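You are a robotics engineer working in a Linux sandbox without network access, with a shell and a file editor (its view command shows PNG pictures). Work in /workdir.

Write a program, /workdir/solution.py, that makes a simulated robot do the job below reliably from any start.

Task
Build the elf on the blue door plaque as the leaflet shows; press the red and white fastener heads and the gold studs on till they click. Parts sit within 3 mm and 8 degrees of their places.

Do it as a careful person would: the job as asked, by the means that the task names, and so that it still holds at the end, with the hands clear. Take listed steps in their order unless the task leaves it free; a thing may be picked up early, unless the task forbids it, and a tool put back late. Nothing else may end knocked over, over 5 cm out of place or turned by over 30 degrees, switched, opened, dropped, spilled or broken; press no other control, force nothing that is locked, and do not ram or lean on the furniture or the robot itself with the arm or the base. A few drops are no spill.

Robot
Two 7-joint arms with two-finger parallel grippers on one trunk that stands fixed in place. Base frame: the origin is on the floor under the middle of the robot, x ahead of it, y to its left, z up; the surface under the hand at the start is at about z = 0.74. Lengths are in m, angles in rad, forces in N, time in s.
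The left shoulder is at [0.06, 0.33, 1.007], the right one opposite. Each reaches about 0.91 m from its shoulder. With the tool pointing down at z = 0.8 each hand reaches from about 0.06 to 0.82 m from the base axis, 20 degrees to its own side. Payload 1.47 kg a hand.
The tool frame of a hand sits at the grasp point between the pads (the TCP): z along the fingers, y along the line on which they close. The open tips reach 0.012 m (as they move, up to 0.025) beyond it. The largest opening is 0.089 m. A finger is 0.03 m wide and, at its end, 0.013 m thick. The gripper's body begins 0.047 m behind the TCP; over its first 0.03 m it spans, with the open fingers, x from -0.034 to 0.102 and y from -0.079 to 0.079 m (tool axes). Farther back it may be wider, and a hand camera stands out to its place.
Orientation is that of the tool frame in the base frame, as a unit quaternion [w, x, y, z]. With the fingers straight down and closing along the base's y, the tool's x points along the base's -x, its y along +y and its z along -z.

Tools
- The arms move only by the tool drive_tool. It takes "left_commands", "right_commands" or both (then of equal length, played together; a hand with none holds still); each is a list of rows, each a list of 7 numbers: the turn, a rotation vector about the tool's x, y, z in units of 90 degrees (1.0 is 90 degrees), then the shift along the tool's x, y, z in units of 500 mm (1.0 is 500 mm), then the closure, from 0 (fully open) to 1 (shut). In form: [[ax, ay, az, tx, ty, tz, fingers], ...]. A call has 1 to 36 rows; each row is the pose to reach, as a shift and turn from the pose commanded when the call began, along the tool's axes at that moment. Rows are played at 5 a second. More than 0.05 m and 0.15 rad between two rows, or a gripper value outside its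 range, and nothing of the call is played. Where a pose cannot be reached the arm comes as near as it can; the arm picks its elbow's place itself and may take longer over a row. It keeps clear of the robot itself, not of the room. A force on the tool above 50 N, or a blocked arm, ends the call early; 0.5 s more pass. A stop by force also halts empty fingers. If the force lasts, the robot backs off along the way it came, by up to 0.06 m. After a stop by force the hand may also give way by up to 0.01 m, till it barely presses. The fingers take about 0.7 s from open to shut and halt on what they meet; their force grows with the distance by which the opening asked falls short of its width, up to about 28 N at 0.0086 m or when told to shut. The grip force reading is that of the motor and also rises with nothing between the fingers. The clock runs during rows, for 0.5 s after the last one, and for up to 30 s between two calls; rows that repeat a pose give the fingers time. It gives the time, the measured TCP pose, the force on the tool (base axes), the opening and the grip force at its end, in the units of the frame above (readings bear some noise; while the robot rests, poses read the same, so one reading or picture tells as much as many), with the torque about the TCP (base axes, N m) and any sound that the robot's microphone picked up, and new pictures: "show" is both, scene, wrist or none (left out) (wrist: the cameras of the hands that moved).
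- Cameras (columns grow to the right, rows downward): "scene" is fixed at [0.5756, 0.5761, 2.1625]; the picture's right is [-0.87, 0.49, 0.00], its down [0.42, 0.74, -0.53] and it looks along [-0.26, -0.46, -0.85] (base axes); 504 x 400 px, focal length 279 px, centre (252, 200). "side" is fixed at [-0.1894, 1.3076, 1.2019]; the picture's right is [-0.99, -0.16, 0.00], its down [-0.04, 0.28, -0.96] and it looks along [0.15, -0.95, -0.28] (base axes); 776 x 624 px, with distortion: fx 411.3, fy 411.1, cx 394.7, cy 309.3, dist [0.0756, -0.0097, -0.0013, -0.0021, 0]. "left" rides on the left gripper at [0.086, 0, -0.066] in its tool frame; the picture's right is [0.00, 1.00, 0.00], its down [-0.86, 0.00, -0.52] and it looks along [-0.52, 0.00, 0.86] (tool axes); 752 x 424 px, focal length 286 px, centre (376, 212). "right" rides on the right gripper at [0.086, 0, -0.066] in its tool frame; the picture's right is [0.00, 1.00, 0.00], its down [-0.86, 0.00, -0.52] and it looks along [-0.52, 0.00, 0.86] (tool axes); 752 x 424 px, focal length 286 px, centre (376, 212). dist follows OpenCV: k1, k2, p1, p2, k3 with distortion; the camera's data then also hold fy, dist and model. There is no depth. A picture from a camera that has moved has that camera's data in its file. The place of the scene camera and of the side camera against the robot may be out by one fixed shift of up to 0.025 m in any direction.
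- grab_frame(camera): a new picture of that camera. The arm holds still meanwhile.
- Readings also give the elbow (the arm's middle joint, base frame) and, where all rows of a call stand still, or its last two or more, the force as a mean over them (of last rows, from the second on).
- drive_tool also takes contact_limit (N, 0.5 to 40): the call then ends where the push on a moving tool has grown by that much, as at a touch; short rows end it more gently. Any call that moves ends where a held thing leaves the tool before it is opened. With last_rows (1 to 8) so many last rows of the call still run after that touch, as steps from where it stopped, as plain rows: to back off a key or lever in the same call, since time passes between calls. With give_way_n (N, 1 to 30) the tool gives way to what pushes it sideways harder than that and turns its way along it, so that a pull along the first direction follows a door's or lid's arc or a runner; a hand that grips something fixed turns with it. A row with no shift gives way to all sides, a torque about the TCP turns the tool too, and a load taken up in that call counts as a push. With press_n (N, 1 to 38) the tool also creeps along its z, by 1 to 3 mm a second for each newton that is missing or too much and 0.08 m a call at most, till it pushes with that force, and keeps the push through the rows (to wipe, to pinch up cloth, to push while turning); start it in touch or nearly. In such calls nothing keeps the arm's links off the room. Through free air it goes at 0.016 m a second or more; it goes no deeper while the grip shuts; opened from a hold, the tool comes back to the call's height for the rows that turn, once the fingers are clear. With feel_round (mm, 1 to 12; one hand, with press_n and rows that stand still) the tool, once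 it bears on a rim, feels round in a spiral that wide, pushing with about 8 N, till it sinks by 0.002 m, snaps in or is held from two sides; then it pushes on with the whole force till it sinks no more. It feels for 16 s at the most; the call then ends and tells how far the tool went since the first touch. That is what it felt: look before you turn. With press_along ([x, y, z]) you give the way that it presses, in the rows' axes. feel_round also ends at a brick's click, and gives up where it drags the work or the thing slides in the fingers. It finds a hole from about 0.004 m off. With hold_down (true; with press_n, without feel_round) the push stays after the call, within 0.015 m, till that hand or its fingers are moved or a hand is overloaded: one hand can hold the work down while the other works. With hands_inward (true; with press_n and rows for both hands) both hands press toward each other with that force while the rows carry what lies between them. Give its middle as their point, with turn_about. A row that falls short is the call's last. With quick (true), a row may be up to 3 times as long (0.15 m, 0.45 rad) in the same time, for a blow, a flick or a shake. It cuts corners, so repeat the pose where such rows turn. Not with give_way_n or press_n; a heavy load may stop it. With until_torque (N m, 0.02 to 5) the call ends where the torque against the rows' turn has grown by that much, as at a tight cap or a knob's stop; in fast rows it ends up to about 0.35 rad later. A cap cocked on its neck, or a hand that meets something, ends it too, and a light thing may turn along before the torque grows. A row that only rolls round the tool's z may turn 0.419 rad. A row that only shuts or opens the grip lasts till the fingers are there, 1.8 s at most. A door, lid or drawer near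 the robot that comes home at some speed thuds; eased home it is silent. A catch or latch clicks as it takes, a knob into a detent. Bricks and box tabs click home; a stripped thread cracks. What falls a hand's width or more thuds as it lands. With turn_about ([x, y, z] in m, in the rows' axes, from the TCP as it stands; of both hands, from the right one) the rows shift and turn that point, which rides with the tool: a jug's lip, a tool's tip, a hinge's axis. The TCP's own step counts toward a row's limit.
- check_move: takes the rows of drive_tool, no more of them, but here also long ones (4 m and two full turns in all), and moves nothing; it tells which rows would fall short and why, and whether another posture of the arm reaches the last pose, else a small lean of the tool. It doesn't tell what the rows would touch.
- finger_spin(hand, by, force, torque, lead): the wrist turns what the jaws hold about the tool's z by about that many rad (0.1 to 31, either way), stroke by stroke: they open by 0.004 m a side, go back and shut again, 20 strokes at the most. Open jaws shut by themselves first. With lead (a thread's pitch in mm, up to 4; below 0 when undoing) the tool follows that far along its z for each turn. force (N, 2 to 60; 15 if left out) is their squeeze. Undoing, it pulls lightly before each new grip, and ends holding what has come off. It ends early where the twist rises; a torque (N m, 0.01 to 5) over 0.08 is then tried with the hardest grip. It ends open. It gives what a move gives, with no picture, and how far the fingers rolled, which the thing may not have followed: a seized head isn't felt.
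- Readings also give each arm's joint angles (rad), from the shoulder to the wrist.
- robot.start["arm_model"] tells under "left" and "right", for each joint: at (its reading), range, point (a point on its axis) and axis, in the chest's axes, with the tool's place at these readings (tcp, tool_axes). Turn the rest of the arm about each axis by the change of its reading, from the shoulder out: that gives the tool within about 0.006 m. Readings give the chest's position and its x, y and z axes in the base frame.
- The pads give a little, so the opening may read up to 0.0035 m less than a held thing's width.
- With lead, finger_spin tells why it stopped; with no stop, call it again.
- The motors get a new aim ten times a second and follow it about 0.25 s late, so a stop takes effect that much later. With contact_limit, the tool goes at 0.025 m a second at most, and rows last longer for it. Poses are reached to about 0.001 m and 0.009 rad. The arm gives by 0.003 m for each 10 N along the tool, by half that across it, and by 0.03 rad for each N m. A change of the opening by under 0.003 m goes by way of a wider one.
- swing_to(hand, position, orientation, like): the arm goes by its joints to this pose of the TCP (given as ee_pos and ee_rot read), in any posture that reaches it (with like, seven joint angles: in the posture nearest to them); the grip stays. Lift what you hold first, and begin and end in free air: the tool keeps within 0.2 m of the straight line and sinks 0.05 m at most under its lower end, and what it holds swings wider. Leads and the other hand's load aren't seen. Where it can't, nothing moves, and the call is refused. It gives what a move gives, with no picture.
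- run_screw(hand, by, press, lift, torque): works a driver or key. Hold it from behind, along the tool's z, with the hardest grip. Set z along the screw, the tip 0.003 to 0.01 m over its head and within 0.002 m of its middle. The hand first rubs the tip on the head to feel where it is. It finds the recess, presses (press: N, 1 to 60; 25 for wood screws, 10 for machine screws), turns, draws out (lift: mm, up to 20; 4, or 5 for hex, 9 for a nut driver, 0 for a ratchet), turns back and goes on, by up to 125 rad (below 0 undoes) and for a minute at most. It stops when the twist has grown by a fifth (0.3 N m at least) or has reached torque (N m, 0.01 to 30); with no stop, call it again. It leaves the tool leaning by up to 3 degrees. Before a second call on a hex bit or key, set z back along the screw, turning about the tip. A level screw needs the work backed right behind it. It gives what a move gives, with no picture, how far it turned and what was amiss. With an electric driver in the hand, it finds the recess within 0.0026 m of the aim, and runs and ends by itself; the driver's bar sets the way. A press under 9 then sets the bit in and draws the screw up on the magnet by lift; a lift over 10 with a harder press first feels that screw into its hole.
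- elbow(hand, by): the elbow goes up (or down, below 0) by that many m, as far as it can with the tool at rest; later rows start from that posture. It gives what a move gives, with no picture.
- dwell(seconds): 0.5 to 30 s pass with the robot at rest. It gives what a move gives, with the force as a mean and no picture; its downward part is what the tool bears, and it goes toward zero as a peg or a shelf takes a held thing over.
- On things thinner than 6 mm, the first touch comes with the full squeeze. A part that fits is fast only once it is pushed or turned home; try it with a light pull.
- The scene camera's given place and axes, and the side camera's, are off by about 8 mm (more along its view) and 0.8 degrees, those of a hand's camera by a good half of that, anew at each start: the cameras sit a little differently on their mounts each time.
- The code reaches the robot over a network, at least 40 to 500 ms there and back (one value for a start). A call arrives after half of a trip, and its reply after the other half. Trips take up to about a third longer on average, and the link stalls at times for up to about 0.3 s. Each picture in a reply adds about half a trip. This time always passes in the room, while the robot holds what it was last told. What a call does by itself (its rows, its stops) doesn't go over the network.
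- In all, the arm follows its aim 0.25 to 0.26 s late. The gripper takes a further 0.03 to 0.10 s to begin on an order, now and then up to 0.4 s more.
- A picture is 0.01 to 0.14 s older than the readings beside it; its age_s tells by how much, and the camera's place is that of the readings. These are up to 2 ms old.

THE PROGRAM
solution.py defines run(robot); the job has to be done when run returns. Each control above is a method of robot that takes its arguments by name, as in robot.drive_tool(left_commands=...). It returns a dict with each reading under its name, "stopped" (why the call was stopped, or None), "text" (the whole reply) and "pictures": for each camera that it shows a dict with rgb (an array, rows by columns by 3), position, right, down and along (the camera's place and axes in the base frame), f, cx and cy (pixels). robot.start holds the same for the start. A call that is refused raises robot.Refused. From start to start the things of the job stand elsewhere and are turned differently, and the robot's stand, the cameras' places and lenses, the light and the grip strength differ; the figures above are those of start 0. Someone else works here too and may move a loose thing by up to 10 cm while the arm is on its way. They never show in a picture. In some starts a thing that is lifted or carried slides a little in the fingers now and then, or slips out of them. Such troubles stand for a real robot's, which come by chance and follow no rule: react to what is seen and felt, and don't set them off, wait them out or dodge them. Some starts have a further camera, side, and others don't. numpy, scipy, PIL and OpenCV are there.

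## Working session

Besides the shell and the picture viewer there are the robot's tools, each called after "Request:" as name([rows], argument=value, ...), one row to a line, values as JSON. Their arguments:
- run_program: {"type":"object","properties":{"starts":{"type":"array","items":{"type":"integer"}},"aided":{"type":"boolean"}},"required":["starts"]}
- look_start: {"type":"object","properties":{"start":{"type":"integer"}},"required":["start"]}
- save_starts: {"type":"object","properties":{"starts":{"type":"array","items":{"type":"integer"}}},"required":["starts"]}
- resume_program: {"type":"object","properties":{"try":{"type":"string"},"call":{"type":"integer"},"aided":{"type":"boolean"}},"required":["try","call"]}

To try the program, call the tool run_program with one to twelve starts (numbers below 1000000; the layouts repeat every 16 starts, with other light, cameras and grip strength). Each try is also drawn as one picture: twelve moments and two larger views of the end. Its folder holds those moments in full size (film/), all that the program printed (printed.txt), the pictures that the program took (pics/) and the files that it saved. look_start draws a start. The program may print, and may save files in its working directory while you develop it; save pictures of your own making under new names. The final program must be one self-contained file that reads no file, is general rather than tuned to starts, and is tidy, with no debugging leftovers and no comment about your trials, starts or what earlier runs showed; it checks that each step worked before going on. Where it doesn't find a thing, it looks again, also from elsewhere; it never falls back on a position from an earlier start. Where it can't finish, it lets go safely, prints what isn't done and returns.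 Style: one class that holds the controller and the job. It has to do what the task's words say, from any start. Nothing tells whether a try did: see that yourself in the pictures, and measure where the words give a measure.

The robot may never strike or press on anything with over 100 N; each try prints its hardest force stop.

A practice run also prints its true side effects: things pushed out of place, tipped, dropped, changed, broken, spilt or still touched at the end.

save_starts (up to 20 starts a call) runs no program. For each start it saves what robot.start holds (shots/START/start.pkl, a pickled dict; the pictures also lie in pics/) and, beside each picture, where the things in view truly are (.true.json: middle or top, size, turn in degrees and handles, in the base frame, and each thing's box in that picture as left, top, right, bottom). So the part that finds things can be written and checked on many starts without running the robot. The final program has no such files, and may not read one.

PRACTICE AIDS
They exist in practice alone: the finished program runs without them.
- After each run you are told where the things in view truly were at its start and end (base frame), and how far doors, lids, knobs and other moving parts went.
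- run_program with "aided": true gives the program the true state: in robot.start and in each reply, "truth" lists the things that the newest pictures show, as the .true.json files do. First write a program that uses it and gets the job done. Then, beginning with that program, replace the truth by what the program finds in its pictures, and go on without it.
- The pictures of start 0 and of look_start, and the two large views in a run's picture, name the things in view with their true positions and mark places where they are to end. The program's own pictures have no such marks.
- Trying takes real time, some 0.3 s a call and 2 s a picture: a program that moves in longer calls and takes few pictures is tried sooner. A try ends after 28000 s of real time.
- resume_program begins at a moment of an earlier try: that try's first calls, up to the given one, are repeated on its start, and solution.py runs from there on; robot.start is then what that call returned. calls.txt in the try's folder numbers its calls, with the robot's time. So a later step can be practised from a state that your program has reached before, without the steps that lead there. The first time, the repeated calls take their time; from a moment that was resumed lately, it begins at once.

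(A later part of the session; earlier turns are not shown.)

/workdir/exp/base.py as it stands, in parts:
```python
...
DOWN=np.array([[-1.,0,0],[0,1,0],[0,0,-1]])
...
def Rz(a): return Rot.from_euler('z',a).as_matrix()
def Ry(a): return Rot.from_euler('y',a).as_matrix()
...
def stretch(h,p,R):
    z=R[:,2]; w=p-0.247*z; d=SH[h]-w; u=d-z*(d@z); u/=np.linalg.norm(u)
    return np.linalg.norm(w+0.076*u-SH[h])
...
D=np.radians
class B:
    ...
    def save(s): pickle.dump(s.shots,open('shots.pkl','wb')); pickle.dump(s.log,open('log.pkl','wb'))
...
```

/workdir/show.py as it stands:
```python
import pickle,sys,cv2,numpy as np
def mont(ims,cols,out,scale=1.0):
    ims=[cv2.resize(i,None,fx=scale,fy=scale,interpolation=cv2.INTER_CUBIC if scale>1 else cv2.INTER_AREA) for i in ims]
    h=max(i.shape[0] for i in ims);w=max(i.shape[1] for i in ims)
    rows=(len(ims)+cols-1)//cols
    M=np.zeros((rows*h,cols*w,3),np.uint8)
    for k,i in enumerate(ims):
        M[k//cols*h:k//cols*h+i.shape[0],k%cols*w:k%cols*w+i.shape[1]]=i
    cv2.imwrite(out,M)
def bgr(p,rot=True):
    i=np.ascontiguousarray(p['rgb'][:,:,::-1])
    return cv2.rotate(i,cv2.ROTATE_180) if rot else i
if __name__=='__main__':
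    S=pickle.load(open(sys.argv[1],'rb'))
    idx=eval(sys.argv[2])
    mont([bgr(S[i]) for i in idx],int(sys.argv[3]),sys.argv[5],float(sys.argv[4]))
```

View /workdir/v/a.png

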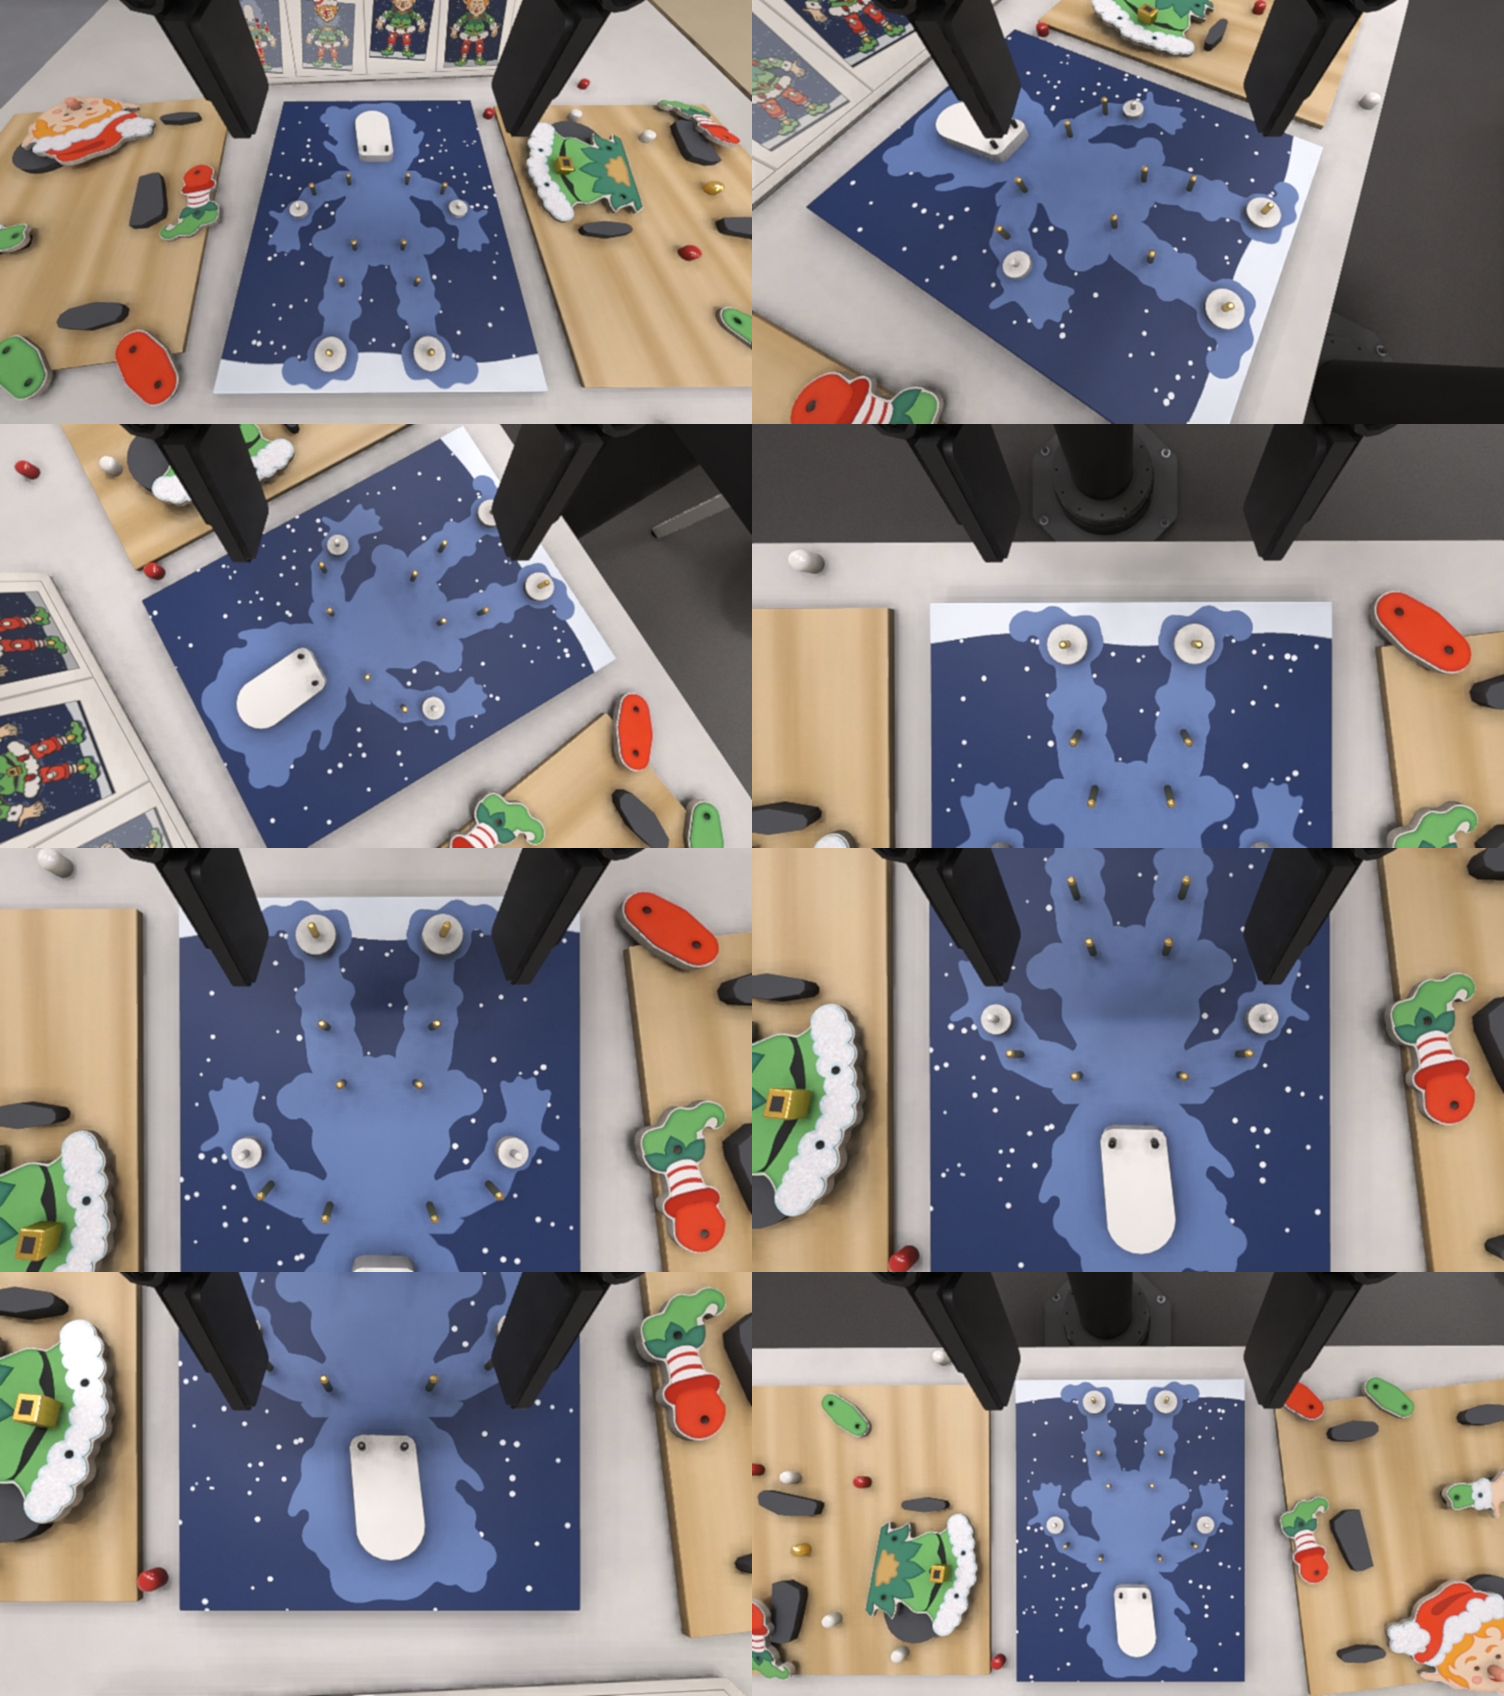

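```bash
cd /workdir
cat > exp/ba.py <<'E'
import sys,pickle; sys.path.insert(0,'exp')
from base import *
from scipy.optimize import least_squares
from scipy.spatial import cKDTree
np.set_printoptions(precision=3,suppress=True,linewidth=200)
def campose(p,he=np.zeros(6)):
    M=np.stack([p['right'],p['down'],p['along']],1); U,_,Vt=np.linalg.svd(M); M=U@Vt
    return p['position']+M@he[:3], M@Rot.from_rotvec(he[3:6]).as_matrix()
def proj(p,X,he=np.zeros(6)):
    c,M=campose(p,he); Y=(X-c)@M; f=p['f']*(1+(he[6] if len(he)>6 else 0))
    xy=Y[...,:2]/Y[...,2:]
    if len(he)>7: xy=xy*(1+he[7]*(xy**2).sum(-1,keepdims=True))
    return xy*f+[p['cx']-0.5,p['cy']-0.5]
def back(p,uv,z,he=np.zeros(6)):
    c,M=campose(p,he); d=np.c_[(np.array(uv,float)-[p['cx']-.5,p['cy']-.5])/p['f'],np.ones(len(uv))]@M.T
    return c+d*((z-c[2])/d[:,2])[:,None]
def dots(p):
    im=p['rgb'].astype(np.float32); g=im[...,0]*.6+im[...,1]*.4
    bg=cv2.morphologyEx(cv2.GaussianBlur(g,(0,0),0.8),cv2.MORPH_OPEN,np.ones((13,13),np.uint8))
    th=g-bg; ths=cv2.GaussianBlur(th,(0,0),0.7)
    n,lab,st,cen=cv2.connectedComponentsWithStats((ths>22).astype(np.uint8))
    out=[]
    for i in range(1,n):
        x,y,w,h,a=st[i]
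        if a<2 or a>130 or x<4 or y<4 or x+w>747 or y+h>419 or max(w,h)>2.2*min(w,h)+1: continue
        sl=np.s_[y-3:y+h+3,x-3:x+w+3]; m=cv2.dilate((lab[sl]==i).astype(np.uint8),np.ones((3,3),np.uint8))>0
        ring=im[sl][~m]; 
        blue=(ring[:,2]>ring[:,0]*1.15)
        if blue.mean()<0.97 or ring[:,0].std()>9: continue
        c=im[sl][lab[sl]==i].mean(0)
        if c[2]<c[0]*0.85: continue
        wt=np.clip(g[sl]-np.median(g[sl][~m]),0,None)*m; yy,xx=np.mgrid[sl]
        out.append([(wt*xx).sum()/wt.sum(),(wt*yy).sum()/wt.sum(),wt.sum()])
    return np.array(out).reshape(-1,3)
if __name__=='__main__':
    runs={1:('runs/004_start1',(0.602,0.075,-90)),2:('runs/004_start2',(0.656,0.02,-91)),0:('runs/003_start0',(0.552,0.025,-90))}
    V=[]
    for s,(d,pp) in runs.items():
        for p in pickle.load(open(d+'/shots.pkl','rb')):
            if p['tag']!='plq': continue
            uv=dots(p)
            if len(uv)<15: continue
            X=back(p,uv[:,:2],0.752); L=(X[:,:2]-pp[:2])@Rz(D(pp[2]))[:2,:2]
            k=(abs(L[:,0])<0.135)&(abs(L[:,1])<0.175)
            if k.sum()>15: V.append(dict(p=p,s=s,uv=uv[k,:2],L=L[k],w=uv[k,2])); print(s,p['hand'],k.sum(),end='; ')
    # seed map from the first wide view, add the others by homography
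    ref=V[7]['L'].copy(); 
    def align(v,ref):
        best=None; t=cKDTree(ref)
        dd=(ref[None]-v['L'][:,None]).reshape(-1,2); dd=dd[np.abs(dd).max(1)<0.015]
        cnt=[len(x) for x in cKDTree(dd).query_ball_point(dd,0.0015)]; L=v['L']+dd[np.argmax(cnt)]
        for r in(0.003,0.002,0.0012,0.001):
            dist,j=t.query(L); k=dist<r
            H,_=cv2.findHomography(v['L'][k]*1e3,ref[j[k]]*1e3,cv2.RANSAC,0.8); L=cv2.perspectiveTransform(v['L'][None]*1e3,H)[0]/1e3
        dist,j=t.query(L); return L,j,dist
    for rep in range(2):
        for v in V:
            L,j,dist=align(v,ref); ref=np.r_[ref,L[dist>0.002]]
    for v in V:
        L,j,dist=align(v,ref); v['k']=dist<0.001; v['j']=j
    cnt=np.bincount(np.concatenate([v['j'][v['k']] for v in V]),minlength=len(ref)); good=cnt>=6
    idx=np.cumsum(good)-1; ref=ref[good]; print(len(ref),'dots')
    for v in V: v['k']&=good[v['j']]; v['j']=idx[v['j']]
    cams=sorted({(v['s'],v['p']['hand']) for v in V}); SS=list(runs)
    for NP in(6,8):
        def unpack(x): 
            return x[:len(cams)*NP].reshape(-1,NP), x[len(cams)*NP:len(cams)*NP+4*len(SS)].reshape(-1,4), x[len(cams)*NP+4*len(SS):].reshape(-1,2)
        def res(x,sep=False):
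            he,pp,P=unpack(x); r=[]
            for v in V:
                q=pp[SS.index(v['s'])]; X=np.c_[P[v['j'][v['k']]],np.zeros(v['k'].sum())]@Rz(q[3]).T+q[:3]
                r.append((proj(v['p'],X,he[cams.index((v['s'],v['p']['hand']))])-v['uv'][v['k']]).ravel())
            if sep: return r
            return np.concatenate(r+[(P-ref).ravel()*1,he[:,:6].ravel()*10])
        x0=np.r_[np.zeros(len(cams)*NP),np.ravel([[*runs[s][1][:2],0.752,D(runs[s][1][2])] for s in SS]),ref.ravel()]
        o=least_squares(res,x0,x_scale=1e-3,loss='soft_l1',f_scale=0.3,max_nfev=30); he,pp,P=unpack(o.x)
        print(cams); print(he*1e3); print(pp*[1e3,1e3,1e3,57.296])
        print([ (round(float(np.sqrt((r**2).mean())),2),tuple(r.reshape(-1,2).mean(0).round(2).tolist())) for r in res(o.x,True)])
        if NP==6: pickle.dump(dict(he=dict(zip(cams,he)),pp=dict(zip(SS,pp)),P=P),open('exp/ba.pkl','wb'))
E
time python3 exp/ba.py
```

```text
1 right 46; 1 right 48; 1 right 53; 1 right 24; 1 right 35; 1 right 42; 1 right 33; 1 right 52; 1 right 41; 1 left 47; 1 left 45; 1 left 51; 1 left 24; 1 left 29; 1 left 42; 1 left 31; 1 left 50; 1 left 48; 1 left 47; 1 left 47; 2 right 45; 2 right 48; 2 right 52; 2 right 25; 2 right 36; 2 right 46; 2 right 31; 2 right 54; 2 right 43; 2 left 47; 2 left 52; 2 left 52; 2 left 22; 2 left 32; 2 left 44; 2 left 33; 2 left 52; 2 left 47; 2 left 48; 0 right 23; 0 right 34; 0 right 35; 0 right 22; 0 right 42; 0 right 31; 118 dots
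[(0, 'right'), (1, 'left'), (1, 'right'), (2, 'left'), (2, 'right')]
[[  1.652   0.638   2.479  -2.777   2.89    2.079]
 [  0.516   2.78    5.4    -4.607  -6.601   3.315]
 [  1.595  -2.078   3.996  12.061  -1.185   7.93 ]
 [ -0.359   1.277   6.432  -1.477  -3.503  -6.534]
 [  3.016  -1.567 -12.751   2.203  -0.026   7.108]]
[[605.775  71.552 753.528 -90.292]
 [659.286  15.389 753.692 -91.154]
 [554.798  23.324 754.384 -90.15 ]]
[(2.05, (1.39, -2.35)), (2.62, (-0.04, -3.51)), (0.88, (-1.01, -0.61)), (1.0, (-0.27, 1.34)), (0.56, (0.31, 0.55)), (0.57, (-0.3, 0.65)), (0.4, (0.07, 0.48)), (0.87, (-0.28, 1.16)), (2.91, (3.76, -1.53)), (1.05, (-0.42, 0.87)), (0.99, (-0.95, 0.82)), (0.53, (-0.7, -0.14)), (0.16, (-0.03, -0.15)), (0.4, (0.42, -0.24)), (0.55, (0.02, -0.71)), (0.58, (0.35, -0.63)), (0.24, (0.19, -0.21)), (0.3, (-0.17, 0.09)), (0.34, (0.3, 0.08)), (1.02, (0.27, 1.29)), (0.65, (-0.68, -0.04)), (0.44, (-0.06, 0.08)), (0.53, (0.36, 0.53)), (1.41, (1.18, -1.02)), (0.54, (-0.2, -0.05)), (1.08, (-0.07, -0.02)), (1.31, (-0.16, 0.19)), (0.36, (0.21, -0.1)), (1.54, (-1.14, 0.02)), (0.8, (0.16, -0.02)), (0.25, (0.31, -0.04)), (0.11, (0.04, -0.03)), (0.16, (0.03, 0.21)), (0.23, (-0.3, -0.03)), (0.16, (0.17, -0.08)), (0.22, (-0.28, -0.01)), (0.26, (-0.3, 0.02)), (0.18, (-0.01, 0.21)), (0.17, (-0.12, -0.08)), (0.28, (-0.09, 0.33)), (0.11, (-0.07, 0.01)), (0.26, (0.11, -0.22)), (0.2, (0.08, -0.18)), (0.79, (-0.06, 0.25)), (0.2, (0.04, -0.08))]
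[(0, 'right'), (1, 'left'), (1, 'right'), (2, 'left'), (2, 'right')]
[[ -0.473   0.795   2.727  -2.267   3.012   2.256  -1.58   -0.617]
 [  0.445   2.854   5.845  -4.495  -6.438   3.791  -1.955  -0.213]
 [  1.683  -1.168   1.806  15.977  -1.597   7.794   6.406  15.408]
 [ -0.313   1.284   6.563  -1.346  -3.672  -6.338  -0.516   0.817]
 [  3.156  -1.551 -12.039   2.281  -0.458   7.765   0.354  -7.004]]
[[605.725  71.48  753.524 -90.646]
 [659.332  15.269 753.611 -91.5  ]
 [554.894  21.117 754.452 -90.489]]
[(2.03, (1.47, -2.11)), (2.68, (0.22, -3.41)), (0.91, (-1.1, -0.36)), (0.93, (-0.28, 1.2)), (0.39, (0.27, 0.28)), (0.7, (-0.4, 0.66)), (0.55, (-0.0, 0.44)), (1.07, (-0.27, 1.46)), (2.86, (3.49, -1.61)), (0.99, (-0.38, 0.76)), (0.88, (-0.82, 0.74)), (0.47, (-0.61, -0.13)), (0.18, (-0.12, -0.16)), (0.36, (0.38, -0.22)), (0.5, (0.01, -0.67)), (0.53, (0.4, -0.56)), (0.2, (0.16, -0.15)), (0.27, (-0.13, 0.07)), (0.31, (0.25, 0.06)), (0.85, (0.21, 1.06)), (0.68, (-0.7, -0.06)), (0.46, (-0.09, 0.04)), (0.52, (0.36, 0.5)), (1.41, (1.0, -1.13)), (0.6, (-0.32, -0.01)), (1.06, (-0.1, -0.06)), (1.28, (-0.13, 0.2)), (0.37, (0.19, -0.12)), (1.54, (-1.03, 0.08)), (0.79, (0.14, -0.01)), (0.23, (0.27, -0.06)), (0.12, (0.04, -0.03)), (0.14, (0.01, 0.18)), (0.24, (-0.3, -0.05)), (0.17, (0.18, -0.08)), (0.19, (-0.25, 0.01)), (0.23, (-0.28, 0.03)), (0.18, (0.01, 0.21)), (0.16, (-0.11, -0.08)), (0.28, (-0.07, 0.35)), (0.11, (-0.1, -0.01)), (0.23, (0.08, -0.19)), (0.18, (0.09, -0.17)), (0.78, (-0.07, 0.25)), (0.17, (0.04, -0.08))]
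real	2m14.736s
user	2m18.630s
sys	0m1.014s
```

```bash
cd /workdir; cat > exp/ba2.py <<'E'
import sys,pickle; sys.path.insert(0,'exp')
from ba import *
B0=pickle.load(open('exp/ba.pkl','rb')); P=B0['P']
runs={1:'runs/004_start1',2:'runs/004_start2',0:'runs/003_start0'}
K=np.array([[286,0,375.5],[0,286,211.5],[0,0,1.]])
V=[]
for s,d in runs.items():
    for p in pickle.load(open(d+'/shots.pkl','rb')):
        if p['tag']!='plq': continue
        uv=dots(p)[:,:2]
        if len(uv)<15: continue
        q=B0['pp'][s]; X=np.c_[P,np.zeros(len(P))]
        pr=proj(p,X@Rz(q[3]).T+q[:3],B0['he'][(s,p['hand'])])
        for r in(6,3,1.5,1):
            dist,j=cKDTree(pr).query(uv); k=dist<r
            if k.sum()<12: break
            ok,rv,tv=cv2.solvePnP(X[j[k]],uv[k],K,None,flags=cv2.SOLVEPNP_ITERATIVE)
            pr=cv2.projectPoints(X,rv,tv,K,None)[0][:,0]
        else: V.append(dict(p=p,s=s,uv=uv[k],j=j[k]))
for it in range(30):
    acc=[[] for _ in P]
    for v in V:
        X=np.c_[P,np.zeros(len(P))]
        ok,rv,tv=cv2.solvePnP(X[v['j']],v['uv'],K,None); R=cv2.Rodrigues(rv)[0]; v['M']=R.T; v['c']=-R.T@tv[:,0]
        v['e']=np.sqrt(((cv2.projectPoints(X[v['j']],rv,tv,K,None)[0][:,0]-v['uv'])**2).mean())
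        d=np.c_[(v['uv']-K[:2,2])/286,np.ones(len(v['j']))]@R; t=-v['c'][2]/d[:,2]
        for j,x,tt in zip(v['j'],v['c']+d*t[:,None],t): acc[j].append([*x[:2],tt**-2])
    P=np.array([np.average(np.array(a)[:,:2],0,np.array(a)[:,2]) if a else P[i] for i,a in enumerate(acc)])
print([round(v['e'],2) for v in V])
pickle.dump((V,P),open('exp/ba2.pkl','wb'))
for key in sorted({(v['s'],v['p']['hand']) for v in V}):
    W=[v for v in V if (v['s'],v['p']['hand'])==key]
    def res(x):
        r=[]
        for v in W:
            c,M=campose(v['p'],x[:6]); Rp=Rot.from_rotvec(x[9:12]).as_matrix()@Rz(-np.pi/2)
            r.append(np.r_[c-(Rp@v['c']*(1+x[12])+x[6:9]),Rot.from_matrix(M@(Rp@v['M']).T).as_rotvec()*.2])
        return np.ravel(r)
    o=least_squares(res,np.r_[np.zeros(6),B0['pp'][key[0]][:3],0,0,0,0],x_scale=1e-3)
    print(key,o.x*1e3); print((res(o.x).reshape(-1,6)*[1e3,1e3,1e3,5e3,5e3,5e3]).round(1), [v['p']['age_s'] for v in W])
E
time python3 exp/ba2.py
```

```text
[np.float64(0.06), np.float64(0.06), np.float64(0.03), np.float64(0.05), np.float64(0.04), np.float64(0.04), np.float64(0.04), np.float64(0.06), np.float64(0.04), np.float64(0.08), np.float64(0.05), np.float64(0.04), np.float64(0.05), np.float64(0.05), np.float64(0.04), np.float64(0.05), np.float64(0.06), np.float64(0.09), np.float64(0.07), np.float64(0.06), np.float64(0.1), np.float64(0.08), np.float64(0.1), np.float64(0.1), np.float64(0.05), np.float64(0.06), np.float64(0.09), np.float64(0.07), np.float64(0.09), np.float64(0.05), np.float64(0.05), np.float64(0.04), np.float64(0.04), np.float64(0.03), np.float64(0.04), np.float64(0.05), np.float64(0.06), np.float64(0.05), np.float64(0.05), np.float64(0.03), np.float64(0.03), np.float64(0.03), np.float64(0.05), np.float64(0.04), np.float64(0.03)]
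(0, 'right') [  5.336   0.943   2.323  -1.543   2.649   4.389 555.014  26.783 754.341   0.076   1.546  -4.44    1.492]
[[-0.1 -0.  -0.   0.1 -0.1 -0. ]
 [ 0.   0.   0.   0.2 -0.  -0.1]
 [ 0.1 -0.   0.   0.3  0.1 -0. ]
 [ 0.1 -0.1 -0.  -0.5  0.  -0. ]
 [-0.2  0.   0.1 -0.2  0.2  0. ]
 [ 0.   0.1 -0.1  0.  -0.3 -0.1]] [0.032, 0.02, 0.016, 0.022, 0.017, 0.031]
(1, 'left') [ -0.393   3.482   6.304  -2.925  -3.856   3.451 605.154  71.804 753.142  -0.609  -0.425  -4.3    -1.166]
[[-0.1 -0.1  0.1  0.2 -0.8  0.2]
 [-0.  -0.   0.1 -0.3 -0.   0.4]
 [-0.1  0.  -0.1 -0.4 -0.4 -0.1]
 [-0.   0.1 -0.1 -0.4 -0.   0.3]
 [ 0.1  0.2  0.   0.2  0.5  0.2]
 [-0.2 -0.  -0.1  0.1 -0.4 -0.3]
 [-0.   0.1  0.   0.3 -0.2  0. ]
 [ 0.2 -0.2  0.1  0.6  0.1  0.1]
 [-0.2  0.  -0.2 -0.8 -0.8 -0.1]
 [ 0.2 -0.1 -0.1 -0.8  0.4 -0. ]
 [ 0.1 -0.   0.2  0.   0.1 -0.2]] [0.075, 0.103, 0.098, 0.077, 0.084, 0.079, 0.096, 0.101, 0.102, 0.097, 0.082]
(1, 'right') [  1.817  -4.06    2.946   6.871   0.714   6.603 607.183  70.881 754.735  -0.457  -0.658  -4.188  -0.78 ]
[[-0.1  0.   0.1  0.1  0.2  0.3]
 [-0.1  0.   0.1 -0.8 -0.5  0.3]
 [-0.   0.   0.1  0.  -0.2 -0.1]
 [ 0.2 -0.1  0.1  0.4 -0.2  0.2]
 [-0.2  0.3 -0.1  0.4 -0.1  0. ]
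 [ 0.  -0.1 -0.1 -0.5 -0.1 -0.1]
 [ 0.  -0.1 -0.1  0.3  0.  -0. ]
 [ 0.1 -0.3 -0.  -0.4  0.2 -0.3]
 [ 0.1  0.1  0.  -0.5 -0.1 -0.2]] [0.079, 0.084, 0.102, 0.087, 0.095, 0.099, 0.083, 0.101, 0.097]
(2, 'left') [ -0.122   1.176   7.011  -1.336  -4.296  -6.538 659.448  15.151 753.183   1.326   0.034 -19.942  -0.233]
[[-0.2  0.  -0.  -0.5 -0.6 -0.1]
 [ 0.1  0.1  0.1 -0.1  0.   0.4]
 [ 0.1  0.1  0.2 -0.2  0.4 -0.1]
 [ 0.   0.1  0.   0.1 -0.4  0. ]
 [ 0.  -0.1 -0.  -0.3  0.2  0.1]
 [-0.   0.2 -0.  -0.5 -0.  -0.3]
 [ 0.1 -0.1  0.   0.   0.4 -0.4]
 [-0.  -0.3 -0.1  0.7 -0.  -0. ]
 [ 0.   0.1 -0.2  0.2  0.  -0.1]
 [-0.2 -0.1 -0.1  0.4 -0.3  0.2]] [0.023, 0.033, 0.042, 0.052, 0.04, 0.025, 0.047, 0.046, 0.025, 0.05]
(2, 'right') [  2.384  -1.088 -14.896   2.748   1.735   2.893 658.727  16.458 754.906  -4.371   0.501 -20.858   3.249]
[[-0.   0.4 -0.2  0.4 -0.3 -1.1]
 [-0.1 -0.5 -0.4  1.7 -1.9 -0.4]
 [ 0.3  0.2 -0.2 -0.   1.1  0.6]
 [-0.6 -0.  -0.1  0.9 -2.8 -1.9]
 [ 0.2 -0.3  0.3  1.4  0.3  0.1]
 [-0.3 -0.2  0.1  1.3 -0.9  1.5]
 [-0.1 -0.5  0.1  1.8  0.7  2.8]
 [ 0.4  1.1  0.1 -2.5  1.3  0. ]
 [ 0.2 -0.2  0.4  1.4  1.8  0.1]] [0.023, 0.022, 0.039, 0.048, 0.037, 0.035, 0.043, 0.052, 0.043]
real	0m5.465s
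user	0m4.910s
sys	0m0.555s
```

```bash
cd /workdir; cat > exp/ba3.py <<'E'
import sys,pickle; sys.path.insert(0,'exp')
from ba import *
V,P=pickle.load(open('exp/ba2.pkl','rb')); B0=pickle.load(open('exp/ba.pkl','rb'))
for key in sorted({(v['s'],v['p']['hand']) for v in V}):
    W=[v for v in V if (v['s'],v['p']['hand'])==key]
    print(key, {k:v for k,v in W[0]['p'].items() if k in('f','cx','cy','dist','fy')})
    for extra in(0,1):
        def res(x,sep=False):
            r=[]
            for v in W:
                Rp=Rot.from_rotvec(x[9:12]).as_matrix()@Rz(-np.pi/2); X=np.c_[P[v['j']],np.zeros(len(v['j']))]@Rp.T+x[6:9]
                r.append((proj(v['p'],X,np.r_[x[:6],x[12:14]*extra])+x[14:16]*1e3*extra-v['uv']).ravel())
            return r if sep else np.concatenate(r)
        o=least_squares(res,np.r_[np.zeros(6),B0['pp'][key[0]][:3],np.zeros(7)],x_scale=1e-3)
        print('  ',o.x*1e3); print('     ',np.array([np.sqrt((r**2).mean()) for r in res(o.x,True)]))
E
time python3 exp/ba3.py
```

```text
(0, 'right') {'f': 286.0, 'cx': 376.0, 'cy': 212.0}
   [ 10.325   0.861   2.684  -1.794   2.455   2.684 554.89   31.873 754.21   -0.4     1.145  -2.726   0.      0.      0.      0.   ]
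      [0.278 0.064 0.177 0.115 0.241 0.262]
   [  9.827   0.808   2.808  -1.578   1.015   2.835 554.873  31.511 754.224  -1.361   1.045  -2.941  -0.602  -0.438  -0.744  -0.134]
      [0.273 0.066 0.174 0.099 0.22  0.239]
(1, 'left') {'f': 286.0, 'cx': 376.0, 'cy': 212.0}
   [ -0.197   3.277   6.096  -3.532  -4.617   3.965 605.253  71.757 753.094  -0.251  -0.395  -4.955   0.      0.      0.      0.   ]
      [0.108 0.154 0.108 0.189 0.336 0.202 0.302 0.098 0.214 0.203 0.148]
   [ -0.127   3.211   6.05   -3.079  -4.347   3.987 605.258  71.762 753.087  -0.409  -0.474  -4.983   0.186   0.402   0.194  -0.234]
      [0.124 0.153 0.096 0.199 0.326 0.193 0.292 0.089 0.212 0.201 0.156]
(1, 'right') {'f': 286.0, 'cx': 376.0, 'cy': 212.0}
   [  2.247  -4.181   2.804   6.482  -0.834   7.614 607.249  70.788 754.724  -0.184  -0.174  -5.469   0.      0.      0.      0.   ]
      [0.159 0.15  0.109 0.402 0.42  0.203 0.105 0.198 0.152]
   [  2.475  -4.174   2.418   7.018   0.242   7.679 607.199  70.787 754.9    -0.654  -0.095  -5.551   0.84    0.68    0.683  -0.241]
      [0.137 0.144 0.114 0.419 0.384 0.227 0.094 0.129 0.104]
(2, 'left') {'f': 286.0, 'cx': 376.0, 'cy': 212.0}
   [ -0.095   1.152   6.861  -1.447  -4.357  -6.274 659.468  15.166 753.294   0.971   0.351 -20.193   0.      0.      0.      0.   ]
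      [0.13  0.141 0.102 0.15  0.2   0.165 0.178 0.113 0.205 0.103]
   [ -0.103   1.172   6.886  -1.61   -4.404  -6.259 659.469  15.165 753.281   1.013   0.387 -20.208  -0.098   0.029  -0.027   0.083]
      [0.13  0.144 0.101 0.147 0.199 0.167 0.177 0.114 0.203 0.1  ]
(2, 'right') {'f': 286.0, 'cx': 376.0, 'cy': 212.0}
   [  2.024  -1.112 -14.713   2.283   2.605   3.467 658.531  16.579 755.412  -2.657   0.252 -20.973   0.      0.      0.      0.   ]
      [0.175 0.214 0.147 0.362 0.119 0.166 0.295 0.157 0.246]
   [  2.027  -1.095 -14.758   2.05    2.672   3.461 658.534  16.579 755.397  -2.671   0.266 -20.965   0.323  -0.213   0.026   0.099]
      [0.172 0.216 0.151 0.362 0.122 0.165 0.295 0.153 0.241]
real	0m5.253s
user	0m8.252s
sys	0m0.134s
```

```bash
cd /workdir; cat > exp/pl1.py <<'E'
import sys,pickle; sys.path.insert(0,'exp')
from ba import *
V,P=pickle.load(open('exp/ba2.pkl','rb'))
def warp(v,x0,x1,y0,y1,res,z=0):
    xs=np.arange(x0,x1,res); ys=np.arange(y1,y0,-res); X=np.stack(list(np.meshgrid(xs,ys))+[np.full((len(ys),len(xs)),z)],-1)
    Y=(X-v['c'])@v['M']; uv=(Y[...,:2]/Y[...,2:]*286+[375.5,211.5]).astype(np.float32)
    im=cv2.remap(v['p']['rgb'],uv[...,0],uv[...,1],cv2.INTER_CUBIC).astype(np.float32)
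    ok=(uv[...,0]>1)&(uv[...,0]<750)&(uv[...,1]>1)&(uv[...,1]<422)&(Y[...,2]>0)
    ok&=~((im.max(-1)<60)&(im[...,2]<im[...,0]*1.25)&(uv[...,1]>235))
    im[~ok]=np.nan; return im
if __name__=='__main__':
    st=np.array([warp(v,-.14,.14,-.18,.18,0.0004) for v in V if v['s']==1 or v['s']==2 and v['p']['hand']=='left'])
    o=np.nanmedian(st,0); cv2.imwrite('v/a.png',np.nan_to_num(o)[...,::-1]); g=np.nan_to_num(o)
    # edges
    b=g[...,2]-g[...,0]
    def edge(prof):
        d=np.abs(np.gradient(prof)); i=np.argmax(d); w=d[max(i-3,0):i+4]; return (w*np.arange(max(i-3,0),i+4)).sum()/w.sum()
    for name,pts in(('L',[(-.14+.0004*edge(b[r,:70]),.18-.0004*r) for r in range(80,760,10)]),('R',[(-.14+.0004*(630+edge(b[r,630:])),.18-.0004*r) for r in range(80,760,10)])):
        pts=np.array(pts); print(name,np.polyfit(pts[:,1],pts[:,0],1)*1e3)
    pts=np.array([(-.14+.0004*c,.18-.0004*edge(b[:70,c])) for c in range(80,620,10)]); print('T',np.polyfit(*pts.T,1)*1e3)
    pts=np.array([(-.14+.0004*c,.18-.0004*(820+edge(g[820:,c,2]))) for c in list(range(60,130,5))+list(range(320,380,5))+list(range(590,640,5))]); print('B',np.polyfit(*pts.T,1)*1e3)
E
python3 exp/pl1.py 2>&1 | grep -v Warn
```

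```text
[ WARN:0@10.218] global loadsave.cpp:1063 imwrite_ Unsupported depth image for selected encoder is fallbacked to CV_8U.
Traceback (most recent call last):
  File "/workdir/exp/pl1.py", line 18, in <module>
    for name,pts in(('L',[(-.14+.0004*edge(b[r,:70]),.18-.0004*r) for r in range(80,760,10)]),('R',[(-.14+.0004*(630+edge(b[r,630:])),.18-.0004*r) for r in range(80,760,10)])):
                                                                                                                     ~~~~^^^^^^^^^^^
  File "/workdir/exp/pl1.py", line 17, in edge
    d=np.abs(np.gradient(prof)); i=np.argmax(d); w=d[max(i-3,0):i+4]; return (w*np.arange(max(i-3,0),i+4)).sum()/w.sum()
                                                                              ~^~~~~~~~~~~~~~~~~~~~~~~~~~
ValueError: operands could not be broadcast together with shapes (4,) (7,) 
```

View /workdir/v/a.png

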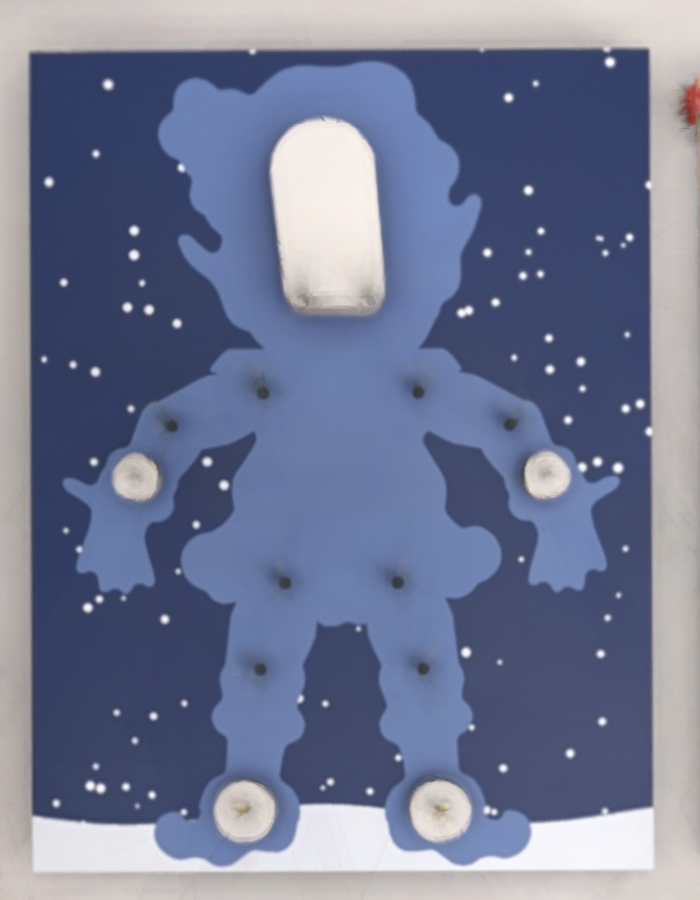

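```bash
cd /workdir; cat > exp/pl2.py <<'E'
import sys,pickle,warnings; sys.path.insert(0,'exp'); warnings.simplefilter('ignore')
from pl1 import *
def ortho():
    st=np.array([warp(v,-.14,.14,-.18,.18,0.0004) for v in V if v['s']==1 or v['s']==2 and v['p']['hand']=='left'])
    return np.nan_to_num(np.nanmedian(st,0))
def edge(prof,lo=4):
    d=np.abs(np.gradient(prof)); i=lo+np.argmax(d[lo:-lo]); w=d[i-3:i+4]; return (w*np.arange(i-3,i+4)).sum()/w.sum()
def fit(a,b):
    k=np.ones(len(a),bool)
    for _ in range(4):
        p=np.polyfit(a[k],b[k],1); r=abs(np.polyval(p,a)-b); k=r<max(2.5*np.median(r),5e-5)
    return p
g=ortho(); b=g[...,0]
L=np.array([(-.14+.0004*edge(b[r,:50]),.18-.0004*r) for r in range(80,760,10)]); R_=np.array([(-.14+.0004*(635+edge(b[r,635:675])),.18-.0004*r) for r in range(80,760,10)])
T=np.array([(-.14+.0004*c,.18-.0004*(30+edge(b[30:60,c]))) for c in range(80,620,10)]); Bo=np.array([(-.14+.0004*c,.18-.0004*(855+edge(g[855:890,c,2]))) for c in list(range(60,130,5))+list(range(320,380,5))+list(range(590,640,5))])
l,r,t,bo=fit(L[:,1],L[:,0]),fit(R_[:,1],R_[:,0]),fit(*T.T),fit(*Bo.T); print(l*1e3,r*1e3,t*1e3,bo*1e3)
ang=(-l[0]-r[0]+t[0]+bo[0])/4; c=np.array([(l[1]+r[1])/2,(t[1]+bo[1])/2,0]); Q=Rz(ang)
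for v in V: v['c']=Q.T@(v['c']-c); v['M']=Q.T@v['M']
P=((np.c_[P,np.zeros(len(P))]-c)@Q)[:,:2]
pickle.dump((V,P),open('exp/ba4.pkl','wb'))
g=ortho(); np.save('exp/plaque.npy',g)
gg=cv2.GaussianBlur(g[...,2],(0,0),1.5)
for x,y in((-31,23),(31,23),(-68,10),(68,10),(-22,-52),(22,-52),(-33,-87),(33,-87)):
    cx,cy=int((x+140)/.4),int((180-y)/.4); s=gg[cy-10:cy+11,cx-10:cx+11]; w=np.clip(s.min()*.4+np.median(s)*.6-s,0,None); yy,xx=np.mgrid[cy-10:cy+11,cx-10:cx+11]
    print(round(-140+.4*(w*xx).sum()/w.sum(),2),round(180-.4*(w*yy).sum()/w.sum(),2))
E
python3 exp/pl2.py
cat > exp/pl3.py <<'E'
import sys,pickle; sys.path.insert(0,'exp')
from ba import *
from show import mont
V,P=pickle.load(open('exp/ba4.pkl','rb'))
def side(v,x,y,half=0.016,z0=-0.006,z1=0.026,res=0.0001):
    d=np.array([x,y,0])-v['c']; d[2]=0; d/=np.linalg.norm(d); e=np.array([d[1],-d[0],0])
    a,z=np.meshgrid(np.arange(-half,half,res),np.arange(z1,z0,-res)); X=np.array([x,y,0])+a[...,None]*e+z[...,None]*np.array([0,0,1.])
    Y=(X-v['c'])@v['M']; uv=(Y[...,:2]/Y[...,2:]*286+[375.5,211.5]).astype(np.float32)
    im=cv2.remap(v['p']['rgb'],uv[...,0],uv[...,1],cv2.INTER_CUBIC)[...,::-1].copy()
    im=np.clip(im*1.4,0,255).astype(np.uint8)
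    for zz in range(0,26,5): cv2.line(im,(0,int((z1-zz/1e3)/res)),(40,int((z1-zz/1e3)/res)),(0,255,255)); 
    im[:8,160]=(0,0,255)
    ang=np.degrees(np.arctan2(np.hypot(x-v['c'][0],y-v['c'][1]),v['c'][2]))
    cv2.putText(im,'%d deg'%ang,(200,20),0,.5,(0,255,0)); return im
W=[v for v in V if v['s']==0][-3:]
ims=[]
for x,y in((31,23),(68,10),(22.5,-52.5),(33,-87),(39,-144),(82,-10),(12,62)):
    for v in W: ims.append(side(v,x/1e3,y/1e3))
mont([ims[i] for i in(1,2,4,5,6,7,9,10,12,13,15,17,19,20)],5,'v/a.png')
E
PYTHONPATH=. python3 exp/pl3.py
```

```text
[  -3.788 -127.859] [ -4.952 120.32 ] [  5.653 160.161] [   3.729 -168.249]
-31.05 26.41
31.01 26.43
-67.69 13.28
67.62 13.31
-22.62 -49.14
22.43 -49.18
-32.66 -83.8
32.5 -83.83Traceback (most recent call last):
  File "/workdir/exp/pl3.py", line 2, in <module>
    from ba import *
  File "/workdir/exp/ba.py", line 2, in <module>
    from base import *
  File "/workdir/exp/base.py", line 1, in <module>
    import numpy as np, cv2, pickle, time
ModuleNotFoundError: No module named 'cv2'
```

View /workdir/v/a.png

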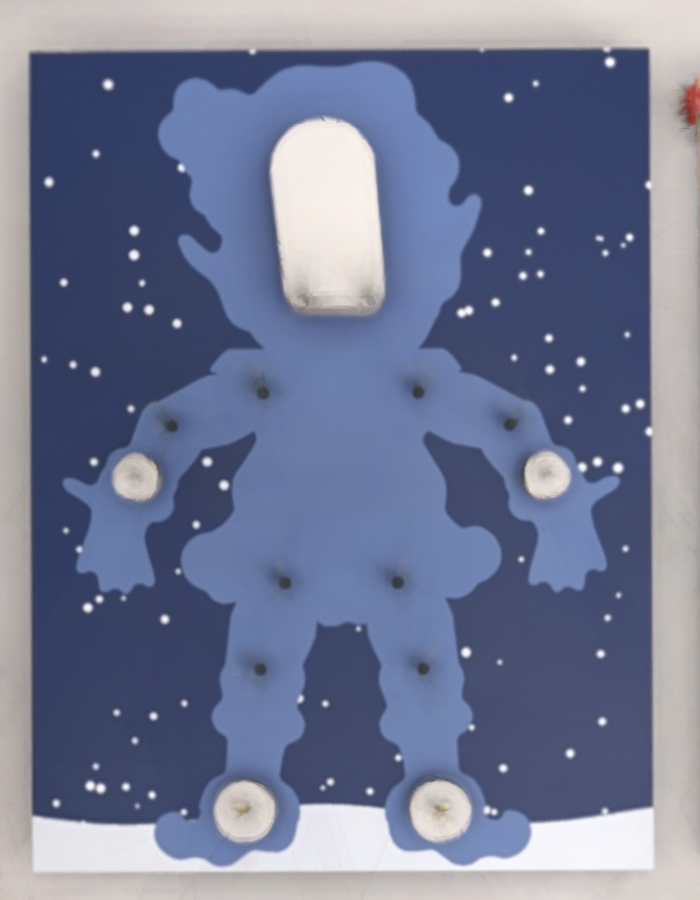

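```bash
cd /workdir; cp show.py exp/show.py; sed -i 's/for x,y in((31,23),(68,10),(22.5,-52.5),(33,-87),(39,-144),(82,-10),(12,62))/for x,y in((31,26.4),(67.6,13.3),(22.5,-49.2),(32.6,-83.8),(39,-140.5),(82,-7),(12,66))/' exp/pl3.py; python3 exp/pl3.py
```

```text
(no output)
```

View /workdir/v/a.png

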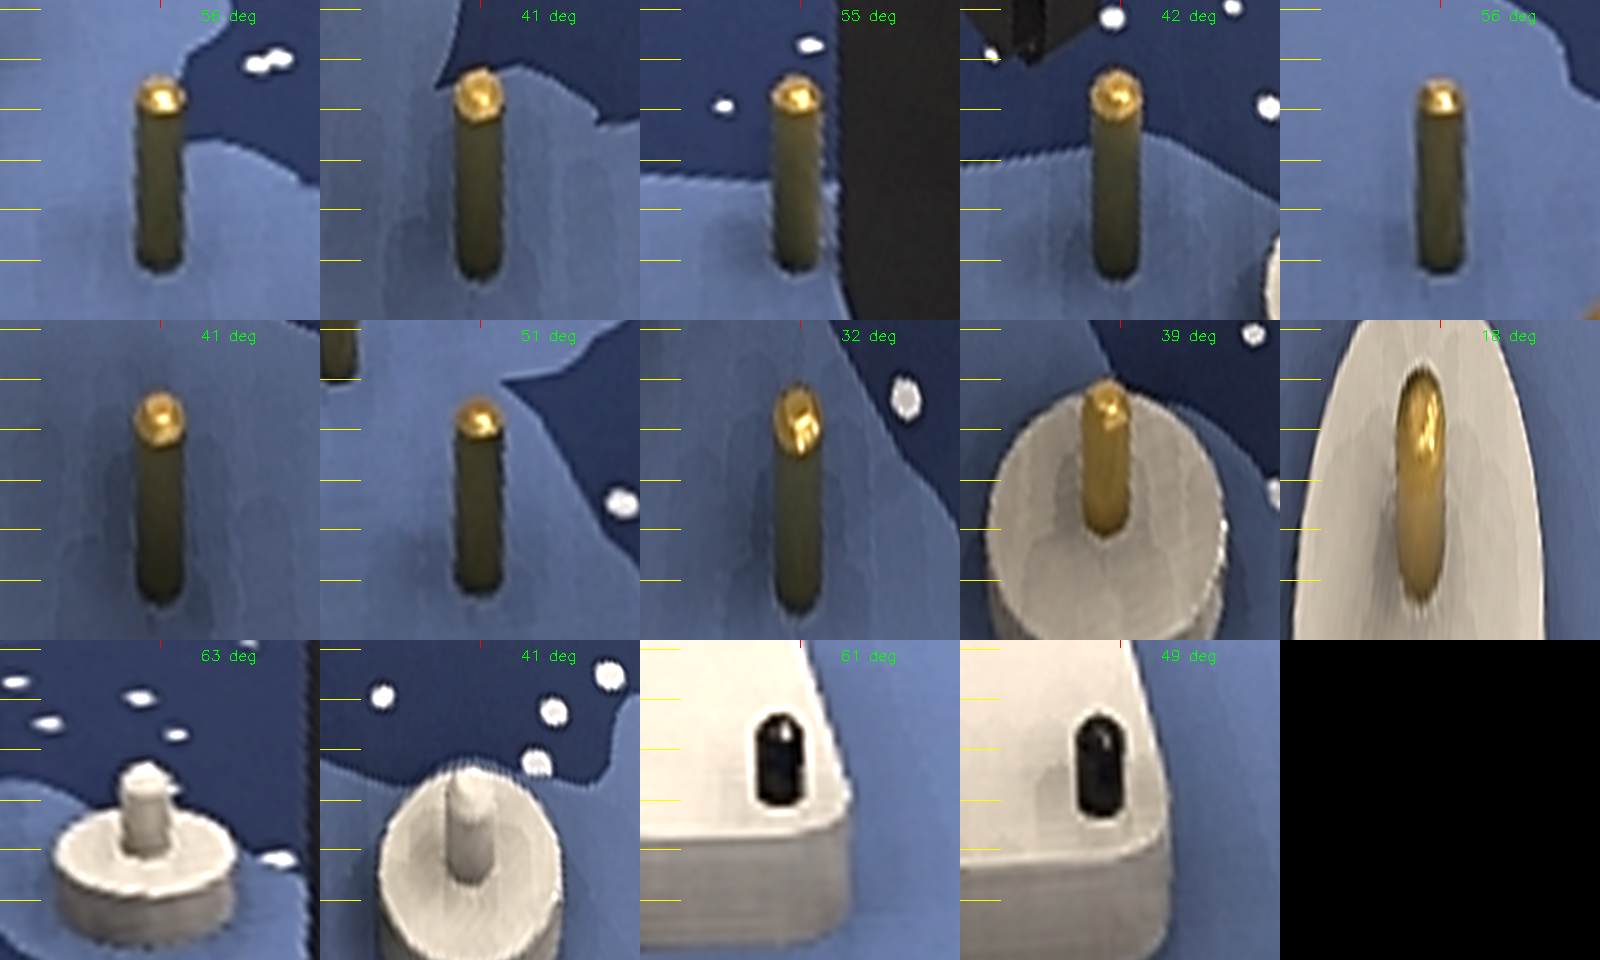

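```bash
cd /workdir; cat > exp/pl4.py <<'E'
import sys,pickle,warnings; sys.path.insert(0,'exp'); warnings.simplefilter('ignore')
from pl1 import warp
from ba import *
from show import mont
V,P=pickle.load(open('exp/ba4.pkl','rb'))
W=[v for v in V if v['s']==1 or v['s']==2 and v['p']['hand']=='left']
ims=[]
for (x,y,zs) in((39,-141,(5.5,16.5)),(-39,-141,(5.5,16.5)),(82,-7,(5.5,12)),(-82,-7,(5.5,12)),(11,68,(11,17.5)),(-13,66,(11,17.5)),(31,26,(16.5,)),(-31,26,(16.5,))):
    for z in zs:
        o=np.nan_to_num(np.nanmedian([warp(v,(x-15)/1e3,(x+15)/1e3,(y-15)/1e3,(y+15)/1e3,0.0001,z/1e3) for v in W],0))[:300,:300]
        im=np.clip(o[...,::-1],0,255).astype(np.uint8).copy()
        for k in range(0,300,10): im[k,:4 if k%50 else 12]=(0,0,255); im[:4 if k%50 else 12,k]=(0,0,255)
        im[150,::6]=(0,255,0); im[::6,150]=(0,255,0)
        cv2.putText(im,'%g %g z%g'%(x,y,z),(20,290),0,.5,(0,0,255)); ims.append(im)
mont(ims,5,'v/a.png')
E
python3 exp/pl4.py;  python3 -c "
import pickle
for r in (1,2):
  print([(i,p['hand'][0],p['tag']) for i,p in enumerate(pickle.load(open(f'runs/004_start{r}/shots.pkl','rb'))) if p['tag']!='plq'])"
```

```text
[(9, 'r', 'elf hand'), (10, 'r', 'elf hand'), (11, 'r', 'elf hand'), (12, 'r', 'elf sleeve'), (13, 'r', 'elf sleeve'), (14, 'r', 'elf sleeve'), (26, 'l', 'elf hand'), (27, 'l', 'elf hand'), (28, 'l', 'elf hand'), (29, 'l', 'elf boot'), (30, 'l', 'elf boot'), (31, 'l', 'elf boot'), (32, 'l', 'elf sleeve'), (33, 'l', 'elf sleeve'), (34, 'l', 'elf sleeve'), (35, 'l', 'elf thigh'), (36, 'l', 'elf thigh'), (37, 'l', 'elf thigh')]
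[(9, 'r', 'elf boot'), (10, 'r', 'elf boot'), (11, 'r', 'elf boot'), (12, 'r', 'elf tunic'), (13, 'r', 'elf tunic'), (14, 'r', 'elf tunic'), (25, 'l', 'elf hand'), (26, 'l', 'elf hand'), (27, 'l', 'elf hand'), (28, 'l', 'elf sleeve'), (29, 'l', 'elf thigh'), (30, 'l', 'elf thigh'), (31, 'l', 'elf thigh'), (32, 'l', 'elf head'), (33, 'l', 'elf head'), (34, 'l', 'elf head')]
```

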